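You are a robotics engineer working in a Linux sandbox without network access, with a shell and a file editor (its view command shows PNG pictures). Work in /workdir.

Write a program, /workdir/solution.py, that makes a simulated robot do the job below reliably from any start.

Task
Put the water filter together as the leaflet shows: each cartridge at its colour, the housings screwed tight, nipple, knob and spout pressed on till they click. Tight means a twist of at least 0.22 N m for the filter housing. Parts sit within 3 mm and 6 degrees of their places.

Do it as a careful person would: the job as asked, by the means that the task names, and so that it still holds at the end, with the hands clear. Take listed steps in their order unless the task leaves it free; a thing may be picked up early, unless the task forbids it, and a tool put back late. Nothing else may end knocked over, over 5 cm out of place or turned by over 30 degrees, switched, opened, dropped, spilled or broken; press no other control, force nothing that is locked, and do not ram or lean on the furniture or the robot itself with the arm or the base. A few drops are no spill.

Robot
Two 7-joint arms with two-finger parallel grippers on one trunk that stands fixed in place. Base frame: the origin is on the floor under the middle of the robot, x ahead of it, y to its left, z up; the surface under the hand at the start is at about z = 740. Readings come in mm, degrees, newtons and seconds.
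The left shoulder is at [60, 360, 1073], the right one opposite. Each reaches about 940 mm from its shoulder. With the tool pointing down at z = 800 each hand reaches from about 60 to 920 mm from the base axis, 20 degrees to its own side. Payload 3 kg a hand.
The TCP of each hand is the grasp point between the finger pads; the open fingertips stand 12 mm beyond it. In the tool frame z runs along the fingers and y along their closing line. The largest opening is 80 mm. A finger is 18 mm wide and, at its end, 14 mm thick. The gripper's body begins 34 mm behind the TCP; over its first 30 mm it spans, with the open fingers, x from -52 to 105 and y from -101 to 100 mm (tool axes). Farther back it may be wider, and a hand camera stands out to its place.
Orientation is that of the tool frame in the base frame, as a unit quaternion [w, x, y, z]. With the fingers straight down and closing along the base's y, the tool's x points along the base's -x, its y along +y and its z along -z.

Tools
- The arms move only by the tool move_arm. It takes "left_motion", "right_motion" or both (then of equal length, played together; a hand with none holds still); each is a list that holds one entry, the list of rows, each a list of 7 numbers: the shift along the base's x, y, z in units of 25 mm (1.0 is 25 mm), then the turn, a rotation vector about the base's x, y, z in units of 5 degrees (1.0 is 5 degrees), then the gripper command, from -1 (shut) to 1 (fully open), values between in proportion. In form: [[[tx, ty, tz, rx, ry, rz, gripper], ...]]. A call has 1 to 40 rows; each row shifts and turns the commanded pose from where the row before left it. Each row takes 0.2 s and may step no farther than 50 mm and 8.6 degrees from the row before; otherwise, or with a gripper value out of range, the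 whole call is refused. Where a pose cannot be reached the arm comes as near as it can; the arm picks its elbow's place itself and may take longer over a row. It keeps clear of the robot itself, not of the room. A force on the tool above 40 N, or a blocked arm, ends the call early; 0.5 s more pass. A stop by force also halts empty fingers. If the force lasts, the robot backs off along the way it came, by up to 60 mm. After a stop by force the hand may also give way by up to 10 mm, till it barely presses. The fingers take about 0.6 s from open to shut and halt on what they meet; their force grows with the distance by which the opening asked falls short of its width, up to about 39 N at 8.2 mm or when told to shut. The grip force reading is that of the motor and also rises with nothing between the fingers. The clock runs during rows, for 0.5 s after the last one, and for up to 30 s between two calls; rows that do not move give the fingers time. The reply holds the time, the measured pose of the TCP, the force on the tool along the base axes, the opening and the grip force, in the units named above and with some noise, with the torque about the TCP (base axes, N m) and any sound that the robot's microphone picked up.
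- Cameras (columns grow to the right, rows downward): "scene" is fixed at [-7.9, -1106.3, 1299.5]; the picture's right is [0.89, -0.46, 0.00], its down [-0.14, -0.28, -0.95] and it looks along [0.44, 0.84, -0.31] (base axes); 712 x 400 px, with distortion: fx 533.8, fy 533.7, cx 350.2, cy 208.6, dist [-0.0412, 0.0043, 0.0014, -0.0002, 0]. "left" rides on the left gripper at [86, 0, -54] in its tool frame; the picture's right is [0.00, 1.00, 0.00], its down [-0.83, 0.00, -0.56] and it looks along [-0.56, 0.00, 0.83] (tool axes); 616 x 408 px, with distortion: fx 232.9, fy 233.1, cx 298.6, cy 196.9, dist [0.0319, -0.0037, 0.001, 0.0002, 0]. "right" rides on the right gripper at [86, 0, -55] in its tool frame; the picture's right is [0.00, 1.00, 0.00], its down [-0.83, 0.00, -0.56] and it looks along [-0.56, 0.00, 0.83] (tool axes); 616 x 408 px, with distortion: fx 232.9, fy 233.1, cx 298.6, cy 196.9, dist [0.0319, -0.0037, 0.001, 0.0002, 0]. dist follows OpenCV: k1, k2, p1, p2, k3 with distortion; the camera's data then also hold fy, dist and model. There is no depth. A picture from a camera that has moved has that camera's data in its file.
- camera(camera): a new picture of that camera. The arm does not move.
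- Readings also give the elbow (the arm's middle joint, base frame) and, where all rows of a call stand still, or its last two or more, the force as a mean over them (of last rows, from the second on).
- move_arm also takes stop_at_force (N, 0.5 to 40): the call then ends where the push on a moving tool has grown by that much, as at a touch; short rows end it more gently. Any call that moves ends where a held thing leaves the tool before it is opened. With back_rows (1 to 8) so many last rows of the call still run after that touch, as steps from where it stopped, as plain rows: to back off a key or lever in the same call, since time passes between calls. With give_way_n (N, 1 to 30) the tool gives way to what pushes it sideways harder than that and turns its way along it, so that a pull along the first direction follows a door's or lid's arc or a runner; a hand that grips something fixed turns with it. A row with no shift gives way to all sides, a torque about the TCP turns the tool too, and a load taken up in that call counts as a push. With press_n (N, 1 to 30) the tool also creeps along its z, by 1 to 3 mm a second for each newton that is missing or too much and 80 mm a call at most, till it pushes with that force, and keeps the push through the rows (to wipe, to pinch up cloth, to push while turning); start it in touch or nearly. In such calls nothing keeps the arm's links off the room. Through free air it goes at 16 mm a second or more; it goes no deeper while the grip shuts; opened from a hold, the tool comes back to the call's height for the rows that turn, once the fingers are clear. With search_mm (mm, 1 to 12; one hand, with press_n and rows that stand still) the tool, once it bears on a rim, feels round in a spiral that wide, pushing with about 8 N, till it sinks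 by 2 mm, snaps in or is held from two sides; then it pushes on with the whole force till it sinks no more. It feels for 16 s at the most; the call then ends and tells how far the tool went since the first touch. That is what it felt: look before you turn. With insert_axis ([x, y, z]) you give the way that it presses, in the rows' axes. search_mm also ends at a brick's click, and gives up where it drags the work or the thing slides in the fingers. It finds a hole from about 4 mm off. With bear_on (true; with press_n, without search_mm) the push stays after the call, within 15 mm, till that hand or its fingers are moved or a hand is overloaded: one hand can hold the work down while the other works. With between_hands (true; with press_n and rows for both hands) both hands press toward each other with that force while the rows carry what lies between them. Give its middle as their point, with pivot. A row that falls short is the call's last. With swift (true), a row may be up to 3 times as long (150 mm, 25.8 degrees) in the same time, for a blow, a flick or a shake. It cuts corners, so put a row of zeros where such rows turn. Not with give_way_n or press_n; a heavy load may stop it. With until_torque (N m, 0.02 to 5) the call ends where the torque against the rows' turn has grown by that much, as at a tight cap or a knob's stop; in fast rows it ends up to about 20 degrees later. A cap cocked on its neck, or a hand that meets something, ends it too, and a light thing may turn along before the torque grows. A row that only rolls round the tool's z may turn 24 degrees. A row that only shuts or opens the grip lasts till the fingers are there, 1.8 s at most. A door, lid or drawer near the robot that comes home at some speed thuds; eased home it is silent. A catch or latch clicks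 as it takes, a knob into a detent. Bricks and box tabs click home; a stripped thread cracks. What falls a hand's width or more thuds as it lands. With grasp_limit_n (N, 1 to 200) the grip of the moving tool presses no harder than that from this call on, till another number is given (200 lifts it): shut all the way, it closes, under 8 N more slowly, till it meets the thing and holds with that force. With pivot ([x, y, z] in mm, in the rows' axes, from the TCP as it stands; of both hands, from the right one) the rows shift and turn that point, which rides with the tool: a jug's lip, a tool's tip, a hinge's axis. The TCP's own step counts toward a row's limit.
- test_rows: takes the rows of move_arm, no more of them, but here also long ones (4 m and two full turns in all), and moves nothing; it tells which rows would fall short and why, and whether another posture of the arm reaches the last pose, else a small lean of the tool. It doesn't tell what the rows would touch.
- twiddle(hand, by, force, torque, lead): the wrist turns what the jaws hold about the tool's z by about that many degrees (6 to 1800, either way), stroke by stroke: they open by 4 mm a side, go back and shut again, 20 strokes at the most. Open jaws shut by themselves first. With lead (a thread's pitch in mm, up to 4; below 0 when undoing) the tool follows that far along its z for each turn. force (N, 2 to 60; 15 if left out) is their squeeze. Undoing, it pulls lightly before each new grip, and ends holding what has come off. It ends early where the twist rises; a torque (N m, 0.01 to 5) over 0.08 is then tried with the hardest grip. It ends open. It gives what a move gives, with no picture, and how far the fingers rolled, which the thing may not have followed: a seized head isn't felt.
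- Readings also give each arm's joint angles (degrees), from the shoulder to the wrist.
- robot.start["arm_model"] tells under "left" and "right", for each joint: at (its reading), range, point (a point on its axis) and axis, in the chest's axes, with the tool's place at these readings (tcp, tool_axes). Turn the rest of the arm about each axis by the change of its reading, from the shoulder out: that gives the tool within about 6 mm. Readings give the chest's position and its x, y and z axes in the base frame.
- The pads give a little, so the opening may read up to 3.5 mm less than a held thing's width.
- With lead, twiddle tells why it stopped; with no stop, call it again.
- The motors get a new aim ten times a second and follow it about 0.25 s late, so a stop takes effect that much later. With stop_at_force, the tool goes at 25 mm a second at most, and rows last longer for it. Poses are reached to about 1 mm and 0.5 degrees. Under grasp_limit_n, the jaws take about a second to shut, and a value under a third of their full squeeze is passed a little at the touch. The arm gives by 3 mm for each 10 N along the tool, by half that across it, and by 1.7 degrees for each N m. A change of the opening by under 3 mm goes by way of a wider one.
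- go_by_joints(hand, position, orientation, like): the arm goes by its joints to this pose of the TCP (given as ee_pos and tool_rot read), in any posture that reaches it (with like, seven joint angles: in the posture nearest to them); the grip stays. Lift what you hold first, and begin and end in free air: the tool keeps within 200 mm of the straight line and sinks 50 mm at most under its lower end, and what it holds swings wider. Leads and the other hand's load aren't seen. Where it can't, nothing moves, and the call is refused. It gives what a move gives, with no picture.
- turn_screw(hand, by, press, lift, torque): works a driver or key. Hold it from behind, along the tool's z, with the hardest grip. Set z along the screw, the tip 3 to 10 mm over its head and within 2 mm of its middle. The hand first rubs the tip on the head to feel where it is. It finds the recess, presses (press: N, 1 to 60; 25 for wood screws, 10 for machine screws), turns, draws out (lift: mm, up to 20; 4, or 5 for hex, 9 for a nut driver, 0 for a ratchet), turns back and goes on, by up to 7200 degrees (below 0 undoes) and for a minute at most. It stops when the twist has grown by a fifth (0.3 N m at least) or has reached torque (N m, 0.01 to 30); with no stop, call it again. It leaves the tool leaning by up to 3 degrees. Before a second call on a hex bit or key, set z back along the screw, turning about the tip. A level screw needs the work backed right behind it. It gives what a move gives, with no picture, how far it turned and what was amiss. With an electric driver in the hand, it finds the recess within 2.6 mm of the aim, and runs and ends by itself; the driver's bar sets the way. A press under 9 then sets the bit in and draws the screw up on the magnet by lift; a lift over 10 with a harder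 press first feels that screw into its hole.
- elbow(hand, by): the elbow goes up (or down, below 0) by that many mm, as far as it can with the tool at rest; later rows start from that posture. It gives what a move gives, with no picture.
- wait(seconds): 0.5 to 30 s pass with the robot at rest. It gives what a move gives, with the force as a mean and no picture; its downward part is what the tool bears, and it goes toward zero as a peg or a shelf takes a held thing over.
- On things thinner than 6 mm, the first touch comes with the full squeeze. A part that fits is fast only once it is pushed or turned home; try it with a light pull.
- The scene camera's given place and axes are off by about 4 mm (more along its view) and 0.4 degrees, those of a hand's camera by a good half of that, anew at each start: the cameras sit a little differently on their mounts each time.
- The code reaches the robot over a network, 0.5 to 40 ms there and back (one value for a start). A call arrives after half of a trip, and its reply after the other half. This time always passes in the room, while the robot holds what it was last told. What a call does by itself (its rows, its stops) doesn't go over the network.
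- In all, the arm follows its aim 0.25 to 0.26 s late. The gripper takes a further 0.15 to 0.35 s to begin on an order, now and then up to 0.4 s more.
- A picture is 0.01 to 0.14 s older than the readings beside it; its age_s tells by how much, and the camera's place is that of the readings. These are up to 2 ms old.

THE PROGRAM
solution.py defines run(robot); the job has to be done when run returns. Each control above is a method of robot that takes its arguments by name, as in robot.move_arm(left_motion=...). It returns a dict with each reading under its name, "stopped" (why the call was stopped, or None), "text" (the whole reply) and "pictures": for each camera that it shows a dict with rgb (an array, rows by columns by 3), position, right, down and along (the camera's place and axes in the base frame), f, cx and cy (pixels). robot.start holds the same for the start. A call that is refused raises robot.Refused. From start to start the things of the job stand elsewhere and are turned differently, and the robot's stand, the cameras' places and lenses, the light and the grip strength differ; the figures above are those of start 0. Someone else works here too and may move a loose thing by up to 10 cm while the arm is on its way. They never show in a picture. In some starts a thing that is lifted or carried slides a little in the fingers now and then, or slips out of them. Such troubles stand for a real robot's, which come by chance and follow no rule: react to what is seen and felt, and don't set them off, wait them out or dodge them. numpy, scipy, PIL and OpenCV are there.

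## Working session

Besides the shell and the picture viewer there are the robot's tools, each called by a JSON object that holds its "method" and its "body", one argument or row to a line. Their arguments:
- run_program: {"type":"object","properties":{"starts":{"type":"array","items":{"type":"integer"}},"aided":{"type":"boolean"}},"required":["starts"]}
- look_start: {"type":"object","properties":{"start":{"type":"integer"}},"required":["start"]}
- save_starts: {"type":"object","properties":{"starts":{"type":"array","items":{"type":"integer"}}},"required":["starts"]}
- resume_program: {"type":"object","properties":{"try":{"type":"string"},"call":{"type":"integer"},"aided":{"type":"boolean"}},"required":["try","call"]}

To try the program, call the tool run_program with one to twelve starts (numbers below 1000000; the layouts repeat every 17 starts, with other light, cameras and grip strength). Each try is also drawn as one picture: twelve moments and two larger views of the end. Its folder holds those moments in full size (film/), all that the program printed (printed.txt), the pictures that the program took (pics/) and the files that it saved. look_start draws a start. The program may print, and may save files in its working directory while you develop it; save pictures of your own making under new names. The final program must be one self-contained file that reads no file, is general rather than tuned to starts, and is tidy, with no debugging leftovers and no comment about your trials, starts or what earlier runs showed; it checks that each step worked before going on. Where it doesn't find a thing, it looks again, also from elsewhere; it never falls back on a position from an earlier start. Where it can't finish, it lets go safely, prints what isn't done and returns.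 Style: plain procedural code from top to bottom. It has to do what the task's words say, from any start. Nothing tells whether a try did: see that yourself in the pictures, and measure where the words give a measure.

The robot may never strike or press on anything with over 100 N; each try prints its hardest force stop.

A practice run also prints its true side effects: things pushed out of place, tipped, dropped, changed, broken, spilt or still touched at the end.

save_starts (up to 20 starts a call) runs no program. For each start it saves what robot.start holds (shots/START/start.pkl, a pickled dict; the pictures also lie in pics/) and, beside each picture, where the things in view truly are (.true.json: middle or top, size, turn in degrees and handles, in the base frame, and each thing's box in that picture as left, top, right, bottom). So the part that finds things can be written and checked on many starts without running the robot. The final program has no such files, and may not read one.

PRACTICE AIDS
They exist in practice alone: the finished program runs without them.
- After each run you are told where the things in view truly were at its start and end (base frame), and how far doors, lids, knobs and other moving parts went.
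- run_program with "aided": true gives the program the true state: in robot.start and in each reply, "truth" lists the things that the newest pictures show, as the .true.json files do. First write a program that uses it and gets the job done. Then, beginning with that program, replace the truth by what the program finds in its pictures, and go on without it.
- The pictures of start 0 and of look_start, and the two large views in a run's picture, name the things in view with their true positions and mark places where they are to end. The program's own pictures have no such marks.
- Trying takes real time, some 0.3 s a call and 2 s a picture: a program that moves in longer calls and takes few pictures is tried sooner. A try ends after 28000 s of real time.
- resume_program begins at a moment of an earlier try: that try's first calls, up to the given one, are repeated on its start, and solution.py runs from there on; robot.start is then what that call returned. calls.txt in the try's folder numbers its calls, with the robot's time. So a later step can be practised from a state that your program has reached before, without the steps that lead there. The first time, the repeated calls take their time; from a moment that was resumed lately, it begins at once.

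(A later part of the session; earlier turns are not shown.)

```bash
cd /workdir; ls; wc -l src/*; cat src/a_shapes.py
```

```text
ba.py
cam.py
crop.py
data.py
dev.py
ed.py
lib0.py
main.py
pics
runs
sheet.py
shots
solution.py
src
start0
t1.py
t2.py
t3.py
t4.py
t5.py
t6.py
t7.py
t8.py
v
  264 src/a_shapes.py
  266 src/b_vision.py
  125 src/c_search.py
  305 src/d_plan.py
  960 total
"""Puts the water filter together.

The hand cameras find every thing by fitting its outline to the pictures. Each part is then gripped,
stood upright or passed to the other hand if need be, and put in its place by sight and by feel.
Lengths are in mm and angles in degrees.
"""
import cv2
import numpy as np
from scipy.spatial.transform import Rotation

# ---------------------------------------------------------------- geometry

TABLE = 740.0
UP = np.array([0.0, 0.0, 1.0])


def vec(*values):
    return np.array(values, float)


def norm(v):
    return np.sqrt(np.einsum('...i,...i->...', v, v))


def unit(v):
    return v / np.maximum(norm(v), 1e-9)[..., None]


def turn(vector):
    """The rotation matrix of a rotation vector."""
    return Rotation.from_rotvec(np.array(vector, float), degrees=True).as_matrix()


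def turn_of(matrix):
    return Rotation.from_matrix(matrix).as_rotvec(degrees=True)


def swing(a, b):
    """The shortest rotation vector that takes the direction a to the direction b."""
    axis = np.cross(a, b + vec(1e-7, 2e-7, 0))
    return unit(axis) * np.degrees(np.arctan2(norm(axis), np.sum(a * b, -1)))[..., None]


def heading(v):
    return np.degrees(np.arctan2(v[..., 1], v[..., 0]))


def wrapped(angle):
    return (angle + 180) % 360 - 180


def circle(radius, z, count):
    angle = np.linspace(0, 2 * np.pi, count + 1)
    return np.stack([radius * np.cos(angle), radius * np.sin(angle), np.full(count + 1, float(z))], 1)


def lattice(xs, ys, zs):
    return np.stack(np.meshgrid(xs, ys, zs, indexing='ij'), -1).reshape(-1, 3).astype(float)


# ---------------------------------------------------------------- the things' shapes
# A thing's own frame has its origin in the middle of its underside and z along its axis.
# Drums and wires are round bodies, blocks are boxes, lines are straight edges that can be seen,
# and spots are points with a known colour.

DECK = 32.0
BOARD = 8.0
BOSSES = [(-87.0, 25.0), (0.0, 25.0), (87.0, 25.0)]
PINS = {'nipple': (-105.0, -45.0, 4.8), 'knob': (45.0, -45.0, 3.8), 'spout': (108.0, -45.0, 5.8)}
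CARTRIDGES = ['sediment cartridge', 'carbon cartridge', 'ceramic cartridge']
GOOSENECK = np.array([(0, 0, 34), (0, 0, 145), (0, -2, 157), (0, -8, 167), (0, -16, 173), (0, -26, 175.5),
                      (0, -46, 175.5), (0, -55, 172), (0, -61, 163), (0, -61, 148)], float)


def drum(low, high, radius, colour=None, bevel=0.5, x=0.0, y=0.0, glass=False):
    return dict(low=low, high=high, radius=radius, colour=colour, bevel=bevel, at=vec(x, y, 0), glass=glass)


def polygon(corners):
    corners = np.array(corners, float)
    return list(zip(corners, np.roll(corners, -1, 0)))


def rectangle(x, y, z, half_x, half_y):
    return polygon([(x + i * half_x, y + j * half_y, z) for i, j in ((-1, -1), (1, -1), (1, 1), (-1, 1))])


def shape(spots=(), drums=(), wires=(), blocks=(), lines=()):
    """Gathers a shape, with its bodies as solids: (middle, axes, half sizes, round, see-through)."""
    solids = [(d['at'] + UP * (d['low'] + d['high']) / 2, np.eye(3),
               vec(d['radius'], d['radius'], (d['high'] - d['low']) / 2), True, d['glass']) for d in drums]
    solids += [((a + b) / 2, turn(swing(UP, unit(b - a))), vec(radius, radius, norm(b - a) / 2 + 1), True, False)
               for path, radius, _ in wires for a, b in zip(path, path[1:])]
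    solids += [(vec(*middle), turn((lean, 0, 0)), vec(*half), False, False) for middle, half, lean in blocks]
    bounds = [middle + sign * (norm(axes[:, :2]) * half[0] + abs(axes[:, 2]) * half[2] if is_round else abs(axes) @ half)
              for middle, axes, half, is_round, _ in solids for sign in (-1, 1)]
    return dict(spots=[(vec(*point), colour) for point, colour in spots], drums=drums, wires=wires, lines=lines,
                solids=solids, low=np.min(bounds, 0), high=np.max(bounds, 0))


SHAPES = {
    'base': shape(
        spots=[((x, y, DECK), 'sky') for x, y in ((0, -42), (-44, -8), (44, -8), (-50, -48), (76, -42))],
        drums=[drum(DECK - 1, DECK + 14, 22.4, 'white', 4, x, y) for x, y in BOSSES]
        + [drum(DECK + 13, DECK + 30, 5, None, 2.2, x, y) for x, y in BOSSES]
        + [drum(DECK - 0.5, DECK + 14, radius, None, 1.5, x, y) for x, y, radius in PINS.values()],
        blocks=[((0, 0, DECK / 2), (130, 62.5, DECK / 2), 0), ((0, 0, 3), (135, 67.5, 3), 0)],
        lines=[line for x, _ in BOSSES for line in rectangle(x, -14.6, DECK + 0.5, 20, 4.5)]),
    'board': shape(
        spots=[((x, y, BOARD), 'grey') for x in (0, -112, 112) for y in (-20, -132, 132)],
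        blocks=[((0, 0, BOARD / 2), (130, 150, BOARD / 2), 0)],
        lines=rectangle(0, 0, BOARD, 130, 150)),
    'racks': shape(
        drums=[drum(BOARD, 26, 4.5, None, 1, x, 40) for x in (-88, 0, 88)],
        blocks=[((x, -85, 12), (33, 15, 4), 0) for x in (-88, 0, 88)]),
    'socket': shape(drums=[drum(BOARD, 35, 14.5, None, 1.5, 80, -36)]),
    'leaflet': shape(
        spots=[((x, y, z), 'white') for x in (0, -204, 204) for y, z in ((-90, 10), (-20, 125))],
        blocks=[((0, -12, 131), (210, 4, 156), -31.5), ((0, 0, 3), (210, 97, 3), 0)],
        lines=polygon([(-210, -96, 2), (210, -96, 2), (210, 65, 265), (-210, 65, 265)])),
    'ring': shape(
        spots=[(point, 'red') for point in circle(25.3, 2.5, 7)[:-1]],
        wires=[(circle(25.4, 2.5, 24), 2.6, 'red')]),
    'sediment cartridge': shape(
        spots=[((10, 0, 96), 'bright')] + [((0, 0, z), 'white') for z in (17, 52, 70, 34)],
        drums=[drum(0, 105, 17.4, 'white', 1)]),
    'housing': shape(
        spots=[((0, 0, 110), 'blue')] + [(point, 'blue') for point in circle(23, 112, 3)[:-1]]
        + [(point, 'blue') for point in circle(25.5, 10, 5)[:-1]],
        drums=[drum(0, 21, 28.2, 'blue', 2.5), drum(21, 104, 25, glass=True), drum(103.5, 126, 27, 'blue', 4)]),
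    'nipple': shape(
        spots=[((0, 0, z), 'yellow') for z in (14, 4, 24, 38)],
        drums=[drum(0, 23, 10.8, 'yellow', 1.2), drum(24.5, 44.3, 5.4, 'yellow', 1.2)]),
    'knob': shape(
        spots=[((0, 0, 8), 'black')] + [(point, 'black') for point in circle(8, 8, 3)[:-1]],
        drums=[drum(0, 22, 14.2, 'black', 2.3)]),
    'spout': shape(
        spots=[(point, 'shiny') for point in GOOSENECK[[1, 0, 4, 6, 9]]] + [((0, 0, 90), 'shiny')],
        drums=[drum(0, 28, 11, None, 1.5)],
        wires=[(GOOSENECK, 5.5, None)]),
}
for name, tint in (('carbon cartridge', 'black'), ('ceramic cartridge', 'orange')):
    banded = [drum(0, 9, 17.4, None, 1), drum(9, 96, 17.4, tint, 0), drum(96, 105, 17.4, None, 1)]
    SHAPES[name] = shape(spots=[((0, 0, z), tint) for z in (88, 52, 17, 70, 34)], drums=banded)


def thing(kind, pos, rot):
    return dict(kind=kind, pos=np.array(pos, float), rot=np.array(rot, float))


def point_of(item, x, y, z):
    return item['pos'] + item['rot'] @ vec(x, y, z)


def height_of(kind):
    return SHAPES[kind]['high'][2]


def middle_of(item):
    return point_of(item, 0, 0, height_of(item['kind']) / 2)


def tilt_of(item):
    return float(norm(swing(UP, item['rot'][:, 2])))


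def gap(points, items, limit, glass=True):
    """The signed distance from each point to the nearest of the things, or the limit if that is less."""
    flat = points.reshape(-1, 3)
    nearest = np.full(len(flat), float(limit))
    for item in items:
        form = SHAPES[item['kind']]
        local = (flat - item['pos']) @ item['rot']
        close = np.flatnonzero(((local > form['low'] - limit) & (local < form['high'] + limit)).all(1))
        local = local[close]
        for middle, axes, half, is_round, see_through in form['solids'] if len(close) else ():
            if see_through and not glass:
                continue
            out = abs((local - middle) @ axes)
            out = np.stack([np.hypot(out[:, 0], out[:, 1]), out[:, 2]], 1) - half[1:] if is_round else out - half
            nearest[close] = np.minimum(nearest[close], norm(np.maximum(out, 0)) + np.minimum(out.max(1), 0))
    return nearest.reshape(points.shape[:-1])


def underside(kind, rot):
    """How far a part's lowest point lies above its origin, for one or many orientations."""
    lows = []
    for middle, axes, half, _, _ in SHAPES[kind]['solids']:
        rise = np.clip(abs(rot[..., 2, :] @ axes[:, 2]), 0, 1)
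        lows.append(rot[..., 2, :] @ middle - half[2] * rise - half[0] * np.sqrt(1 - rise ** 2))
    return np.min(lows, 0)


def outline(kind, eye, step):
    """The outline of a shape as seen from many places, all in the shape's own frame.

    Gives points about a step apart, their outward normals, their weights and the colours inside them.
    """
    form = SHAPES[kind]
    eye = eye[:, None]
    pieces = []

    def spaced(length, least=1):
        count = max(least, int(round(length / step)))
        return (np.arange(count) + 0.5) / count

    def add(points, tangent, outward, radius, length, colour):
        normal = np.cross(tangent, unit(points - eye))
        weight = norm(normal) * np.minimum(length / step / points.shape[-2], 1.0)
        normal = unit(normal)
        normal *= outward if np.isscalar(outward) else np.sign(np.sum(normal * outward, -1))[..., None]
        pieces.append((points + radius * normal, normal, weight, [colour] * weight.shape[1]))

    for body in form['drums']:
        if body['glass']:
            continue
        bevel = body['bevel']
        radius, low, high = body['radius'] - bevel, body['low'] + bevel, body['high'] - bevel
        away = (eye - body['at']) * vec(1, 1, 0)
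        front = unit(away)
        side = np.cross(UP, front)
        limb = np.arccos(np.minimum(body['radius'] / norm(away), 1.0))
        for sign, level in ((-1, low), (1, high)):
            radial = front * np.cos(limb)[..., None] + sign * side * np.sin(limb)[..., None]
            points = body['at'] + radius * radial + UP * (low + spaced(high - low)[:, None] * (high - low))
            add(points, UP, radial, bevel, (high - low) * (limb > 0), body['colour'])
            faces = sign * (eye[..., 2] - level) > 0
            span = np.where(faces, np.pi - limb, limb)
            angle = (np.pi * faces + span * (2 * spaced(np.pi * radius, 2) - 1))[..., None]
            radial = front * np.cos(angle) + side * np.sin(angle)
            add(body['at'] + radius * radial + UP * level, np.cross(UP, radial), radial + sign * UP, bevel,
                2 * span * body['radius'], body['colour'])
    for path, radius, colour in form['wires']:
        run = np.r_[0, np.cumsum(norm(np.diff(path, axis=0)))]
        along = spaced(run[-1]) * run[-1]
        points = np.stack([np.interp(along, run, path[:, k]) for k in range(3)], 1)
        for sign in (-1, 1):
            add(points, unit(np.diff(path, axis=0))[np.searchsorted(run, along) - 1], sign, radius, run[-1], colour)
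    for a, b in form['lines']:
        add(a + spaced(norm(b - a))[:, None] * (b - a), unit(b - a), 1, 0.0, norm(b - a), None)
    points, normals, weights = (np.concatenate([piece[k] for piece in pieces], 1) for k in range(3))
    return points, normals, weights, np.array([colour or '' for piece in pieces for colour in piece[3]])


# ---------------------------------------------------------------- the hand's shape, in the tool frame
# Boxes as (low corner, high corner). A finger's y is counted from its pad.

HANDS = ('left', 'right')
FINGER = [((-9, 0, -7), (9, 14.5, 12)), ((-9, 8, -15), (9, 21, -7)), ((-10, 11, -34), (10, 28, -15))]
PALM = ((-23, -102, -62), (23, 102, -34))
BODY = [PALM, ((-31, -102, -104), (31, 102, -62)), ((-52, -20, -84), (-20, 20, -40)),
        ((70, -24, -84), (110, 24, -43)), ((25, -22, -125), (100, 22, -72))]
FLANGE = np.array([(0, 0, z, 48) for z in (-135, -170, -205, -245, -285)], float)
PAD_EDGES = [((9, 1, 8.5), (9, 7, 8.5)), ((9, 8.8, 6), (9, 9.15, -4)),
             ((9, 1.5, -6.25), (9, 7, -6.25)), ((-9, 1.5, -5.95), (-9, 7, -5.95))]
CAMERA_PLACE = vec(86, 0, -55)
CAMERA_AXES = turn((0, 0, 90)) @ turn((-34.23, 0, 0))


def both_fingers(points, opening):
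    points = np.array(points, float) + vec(0, opening / 2, 0)
    return points, points * vec(1, -1, 1)
```

```bash
cd /workdir; cat src/b_vision.py
```

```text
# ---------------------------------------------------------------- pictures

# Colours as limits on a pixel's measures, which are logarithms: of red / green, of blue / green,
# of red / blue, of the brightness over its median and over its surroundings, and of the contrast close by.
SOFTNESS = dict(red=0.1, blue=0.1, warm=0.12, light=0.3, peak=0.12, contrast=0.1)
COLOURS = {
    'red': dict(red=(0.3, 9), blue=(-0.27, 9)),
    'orange': dict(red=(0.32, 9), blue=(-9, -0.28)),
    'yellow': dict(red=(0.0, 0.35), blue=(-9, -0.42)),
    'blue': dict(warm=(-9, -0.24)),
    'sky': dict(warm=(-0.42, -0.04), light=(-0.3, 9)),
    'white': dict(warm=(-0.12, 0.28), light=(-0.1, 9)),
    'bright': dict(warm=(-0.12, 0.22), light=(0.08, 9), peak=(0.08, 9)),
    'black': dict(warm=(-0.25, 0.3), light=(-9, -0.36)),
    'grey': dict(warm=(-0.15, 0.23), light=(-0.5, 0.36)),
    'shiny': dict(warm=(-0.2, 0.55), contrast=(0.14, 9)),
}
cameras = {hand: dict(place=CAMERA_PLACE, axes=CAMERA_AXES, cast={}) for hand in HANDS}


def to_pixels(view, points):
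    local = (points - view['eye']) @ view['axes']
    return view['f'] * local[..., :2] / np.maximum(local[..., 2:], 1.0) + view['centre']


def read_map(view, image, points):
    """A map's values at the points' pixels, and whether the camera has a free sight of each."""
    pixels = np.clip(to_pixels(view, points) + 0.5, 0, vec(*view['free'].shape[::-1]) - 1).astype(int)
    return image[..., pixels[..., 1], pixels[..., 0]], view['free'][pixels[..., 1], pixels[..., 0]]


def sample(image, pixels):
    return cv2.remap(image, pixels.astype(np.float32), None, cv2.INTER_CUBIC, borderMode=cv2.BORDER_REPLICATE)


def place_camera(view):
    """Sets the pose of a view's camera from the hand's, and masks what the hand itself hides."""
    view['eye'] = view['tcp'] + view['tool'] @ cameras[view['hand']]['place']
    view['axes'] = view['tool'] @ cameras[view['hand']]['axes']
    free = view['frame'].copy()
    boxes = [box for part in FINGER for box in both_fingers(lattice(*zip(*part)), view['opening'])]
    for box in boxes + [lattice(*zip(*PALM))]:
        pixels = to_pixels(view, view['tcp'] + box @ view['tool'].T)
        cv2.fillConvexPoly(free, cv2.convexHull(pixels.astype(np.int32)), 0)
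    view['free'] = cv2.erode(free, np.ones((7, 7), np.uint8), borderValue=0) > 0


def make_view(hand, picture, tcp, opening):
    """Straightens a picture and works out its edges, by direction, and its colour measures."""
    f, centre = picture['f'], vec(picture['cx'], picture['cy'])
    lens = np.array([[f, 0, centre[0]], [0, picture.get('fy', f), centre[1]], [0, 0, 1]])
    ideal = np.array([[f, 0, centre[0]], [0, f, centre[1]], [0, 0, 1]])
    rgb = np.asarray(picture['rgb'], np.float32)
    size = rgb.shape[1::-1]
    source = cv2.initUndistortRectifyMap(lens, vec(*picture.get('dist', [0] * 5)), None, ideal, size, cv2.CV_32FC2)[0]
    image = cv2.GaussianBlur(np.maximum(sample(rgb, source), 0), (0, 0), 0.6)
    image *= float(np.clip(130 / (1 + np.median(image[:size[1] * 5 // 8])), 0.8, 1.6))
    slope_x, slope_y = (cv2.Sobel(image, cv2.CV_32F, k, 1 - k, scale=0.125) for k in (1, 0))
    slopes = np.array([norm(slope_x * float(np.cos(a)) + slope_y * float(np.sin(a))) for a in np.arange(8) * np.pi / 8])
    power = np.maximum(slopes - 1.5 * np.roll(slopes, 4, 0), 0) ** 2
    edges = (255 * power / (power + 36)).astype(np.uint8)
    red, green, blue = np.log(image + 8).transpose(2, 0, 1)
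    light = np.log(image.mean(2) + 8)
    measures = dict(red=red - green, blue=blue - green, warm=red - blue, light=light - np.median(light[:size[1] * 5 // 8]),
                    peak=light - cv2.blur(light, (71, 71)),
                    contrast=cv2.morphologyEx(light, cv2.MORPH_GRADIENT, np.ones((11, 11), np.uint8)))
    axes = np.array([picture['right'], picture['down'], picture['along']], float).T
    view = dict(hand=hand, tcp=np.array(tcp, float), tool=axes @ CAMERA_AXES.T, opening=opening,
                f=f, centre=centre, image=image, measures=measures, colours={},
                frame=((source >= 0) & (source <= vec(*size) - 1)).all(2).astype(np.uint8),
                edges=np.array([cv2.blur(cv2.dilate(e, np.ones((3, 3), np.uint8)), (3, 3)) for e in edges]))
    place_camera(view)
    return view


def colour_map(view, colour):
    """How well each pixel has a colour, from 0 to 1."""
    if colour not in view['colours']:
        shares = []
        for key, (low, high) in COLOURS[colour].items():
            measure = view['measures'][key] - cameras[view['hand']]['cast'].get(key, 0)
            shares.append(np.minimum(measure - low, high - measure) / SOFTNESS[key])
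        view['colours'][colour] = np.clip(np.min(shares, 0) + 0.5, 0, 1).astype(np.float32)
    return view['colours'][colour]


def colour_share(views, points, colour):
    """How well the points have a colour, over all the views that show them."""
    total, count = 0.0, 0.0
    for view in views:
        value, free = read_map(view, colour_map(view, colour), points)
        total, count = total + value * free, count + free
    return (total + 0.2) / (count + 0.7)


def edge_share(views, kind, pos, rots, way):
    """For many poses (pos, rots[way]), the share of the outline that lies near an edge of its own direction."""
    step = norm(SHAPES[kind]['high'] - SHAPES[kind]['low']) ** 0.5 * 1.25
    _, first, alike = np.unique(np.round(pos / 50) @ (1e3, 1e5, 1e7) + way, return_index=True, return_inverse=True)
    rot = rots[way[first]]
    total, count = np.zeros(len(pos)), np.zeros(len(pos))
    for view in views:
        points, normals, weights, _ = outline(kind, np.einsum('hi,hij->hj', view['eye'] - pos[first], rot), step)
        into_view = rot.transpose(0, 2, 1) @ view['axes']
        points, weights = points @ into_view, weights / weights.sum(1, keepdims=True)
        direction = np.round(heading(normals @ into_view) / 22.5).astype(int) % 8
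        origin = (pos - view['eye']) @ view['axes']
        near = np.flatnonzero((abs(to_pixels(view, pos) - view['centre']) < view['centre'] + 70).all(1))
        origin, like = origin[near], alike[near]
        rows, columns = view['free'].shape
        for k in range(points.shape[1]):
            x, y, z = (origin + points[like, k]).T
            u = np.clip(view['f'] * x / z + view['centre'][0] + 0.5, 0, columns - 1).astype(int)
            v = np.clip(view['f'] * y / z + view['centre'][1] + 0.5, 0, rows - 1).astype(int)
            weight = weights[like, k] * view['free'][v, u]
            total[near] += weight * view['edges'][direction[like, k], v, u] / 255
            count[near] += weight
    return total / (count + 0.5)


# ---------------------------------------------------------------- fitting a shape to pictures

def visible_outline(view, item, others):
    """The points of a thing's outline that nothing hides, with their normals, weights and colours."""
    distance = norm(view['eye'] - middle_of(item))
    step = distance / view['f'] * (10 if item['kind'] in ('board', 'leaflet') else 3)
    points, normals, weights, colours = outline(item['kind'], ((view['eye'] - item['pos']) @ item['rot'])[None], step)
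    points, normals, weights = points[0] @ item['rot'].T + item['pos'], normals[0] @ item['rot'].T, weights[0]
    whole = weights.sum()
    shown = np.flatnonzero(read_map(view, view['free'], points)[1] & (weights > 0.1))
    sight = view['eye'] - points[shown]
    walk = np.minimum(2 + np.arange(40) ** 1.55, norm(sight)[:, None])
    rays = points[shown, None] + unit(sight)[:, None] * walk[..., None]
    blockers = [item] + [other for other in others if other is not item]
    shown = shown[gap(rays, blockers, 0, glass=False).min(1) > -0.5]
    return points[shown], normals[shown], weights[shown], colours[shown], weights[shown].sum() / whole


def match_edges(view, points, normals, colours, reach):
    """For each outline point: the pixels to the edge along its normal, how clear that is, and pixels per mm."""
    flat = (normals @ view['axes'])[:, :2]
    offsets = np.arange(-reach - 2, reach + 2.1, 0.5)
    pixels = to_pixels(view, points)[:, None] + unit(flat)[:, None] * offsets[:, None]
    profile = sample(view['image'], pixels)
    slope = norm(profile[:, 4:-2] - profile[:, 2:-4])
    before, here, after = slope[:, :-2], slope[:, 1:-1], slope[:, 2:]
    sideways = unit(flat)[:, None, ::-1] * vec(0.5, -0.5)
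    across = norm(sample(view['image'], pixels + sideways) - sample(view['image'], pixels - sideways))[:, 4:-4]
    power = np.maximum(here - 1.5 * across, 0)
    clear = power ** 2 / (power ** 2 + 36) * (here >= before) * (here > after)
    merit = clear * (power + 1) ** 0.3 / (1 + (offsets[4:-4] / reach) ** 2)
    for colour in set(colours) - {''}:
        share = np.clip(sample(colour_map(view, colour), pixels[colours == colour]), 0, 1)
        merit[colours == colour] *= (0.5 + 0.5 * share[:, :-8]) * (1 - 0.6 * share[:, 8:])
    best = np.arange(len(points)), merit.argmax(1)
    bend = np.minimum(before[best] - 2 * here[best] + after[best], -1e-6)
    shift = offsets[4:-4][best[1]] + np.clip(0.25 * (before[best] - after[best]) / bend, -0.25, 0.25)
    return shift, clear[best], view['f'] / ((points - view['eye']) @ view['axes'][:, 2] * norm(flat))


def robust_step(rows, shifts, weights, spread, moved, reach):
    """A least-squares step that discounts stray edges and keeps the whole change within about its spread."""
    stiffness = 1 / np.square(spread)
    step = np.zeros(len(spread))
    for scale in (reach, reach / 2, reach / 3, reach / 4):
        trust = weights / (1 + ((shifts - rows @ step) / max(scale, 0.6)) ** 2)
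        step = np.linalg.solve(rows.T * trust @ rows + np.diag(stiffness), rows.T @ (trust * shifts) - stiffness * moved)
    return step


def motion_rows(points, normals, scale, pivot, frame):
    """The pixels that each outline point moves for a shift and a turn along a frame's axes."""
    return np.hstack([normals @ frame, np.radians(np.cross(points - pivot, normals)) @ frame]) * scale[:, None]


def displace(item, step, pivot, frame):
    change = turn(frame @ step[3:])
    item['pos'] = pivot + change @ (item['pos'] - pivot) + frame @ step[:3]
    item['rot'] = change @ item['rot']


def fit(item, views, others, spread, reaches=(6, 4, 2.5, 2), pivot=None, frame=np.eye(3)):
    """A copy of a thing, moved till its outline lies on the pictures' edges.

    The spread tells how far it may shift and turn along each axis. The copy's 'match' is the share
    of its outline that lies on an edge, and its 'seen' the number of whole outlines in sight.
    """
    others = [other for other in others if other is not item]
    item = dict(item, match=0.0, seen=0.0)
    pivot = middle_of(item) if pivot is None else pivot
    moved = np.zeros(6)
    for reach in reaches:
        centre = pivot + frame @ moved[:3]
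        found, item['seen'] = [], 0.0
        for view in views:
            points, normals, weights, colours, shown = visible_outline(view, item, others)
            if len(points) > 3:
                shift, clear, scale = match_edges(view, points, normals, colours, reach)
                found.append((motion_rows(points, normals, scale, centre, frame), shift, weights, clear))
                item['seen'] += shown
        if not found:
            return dict(item, match=0.0)
        rows, shift, weights, clear = (np.concatenate(column) for column in zip(*found))
        step = robust_step(rows, shift, weights * clear, vec(*spread), moved, reach)
        displace(item, step, centre, frame)
        moved += step
        item['match'] = float(np.sum(weights * clear / (1 + ((shift - rows @ step) / 1.2) ** 4)) / weights.sum())
    return item


def pad_outline(view):
    """Points on the edges of the dark finger pads, with their normals, weights and colours."""
    ends = view['tcp'] + np.concatenate(both_fingers(PAD_EDGES, view['opening'])) @ view['tool'].T
    points = np.linspace(ends[:, 0], ends[:, 1], 6)
    normals = unit(np.cross(ends[:, 1] - ends[:, 0], points - view['eye']))
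    return points.reshape(-1, 3), normals.reshape(-1, 3), np.ones(6 * len(ends)), []


def find_fingers(view):
    """Sets a camera's place on its mount roughly by the dark pads, and its colour cast by the white fingers."""
    def on_fingers(points):
        return view['tcp'] + np.concatenate(both_fingers(points, view['opening'])) @ view['tool'].T

    shifts = lattice(*[np.arange(-10.5, 10.6, 0.75)] * 3)
    offsets = shifts @ view['tool'].T
    score = -0.1 * norm(shifts)
    points, normals, _, _ = pad_outline(view)
    for point, direction in zip(points, heading(normals @ view['axes'])):
        score += read_map(view, view['edges'][round(direction / 22.5) % 8], point - offsets)[0] / 255
    for point in on_fingers(lattice([9], [3, 5, 7], [-4, 0, 3, 6])):
        score += read_map(view, colour_map(view, 'black'), point - offsets)[0]
    camera = cameras[view['hand']]
    camera['place'] = camera['place'] + shifts[score.argmax()]
    place_camera(view)
    white = on_fingers([(9, 11.5, 0), (9, 15, -11), (9, 18, -15), (9, 21, -19)])
    camera['cast'] = {key: float(read_map(view, view['measures'][key], white)[0].mean()) for key in ('red', 'blue', 'warm')}
    view['colours'].clear()


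def calibrate(views, items):
    """Finds how the cameras sit on their mounts, from the finger pads and from things that rest flat."""
    spread = vec(*[4, 4, 4, 0.15, 0.15, 0.15] * 2, *[10, 10, 0.1, 0.01, 0.01, 5] * len(items))
    moved = np.zeros(len(spread))
    for reach in (3, 2, 2):
        found = []
        for view in views:
            place_camera(view)
            sources = [pad_outline(view)] + [visible_outline(view, item, items)[:4] for item in items]
            for k, (points, normals, weights, colours) in enumerate(sources):
                if len(points) > 3:
                    shift, clear, scale = match_edges(view, points, normals, colours, reach)
                    rows = np.zeros((len(points), 2 + len(items), 6))
                    rows[:, HANDS.index(view['hand'])] = -motion_rows(points, normals, scale, view['eye'], view['tool'])
                    if k:
                        rows[:, 1 + k] = motion_rows(points, normals, scale, items[k - 1]['pos'], np.eye(3))
                    found.append((rows.reshape(len(points), -1), shift, weights * clear))
        step = robust_step(*(np.concatenate(column) for column in zip(*found)), spread, moved, reach)
        moved += step
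        for camera, change in zip(cameras.values(), step.reshape(-1, 6)):
            camera.update(place=camera['place'] + change[:3], axes=turn(change[3:]) @ camera['axes'])
        for item, change in zip(items, step.reshape(-1, 6)[2:]):
            displace(item, change, item['pos'], np.eye(3))
    for view in views:
        place_camera(view)
```

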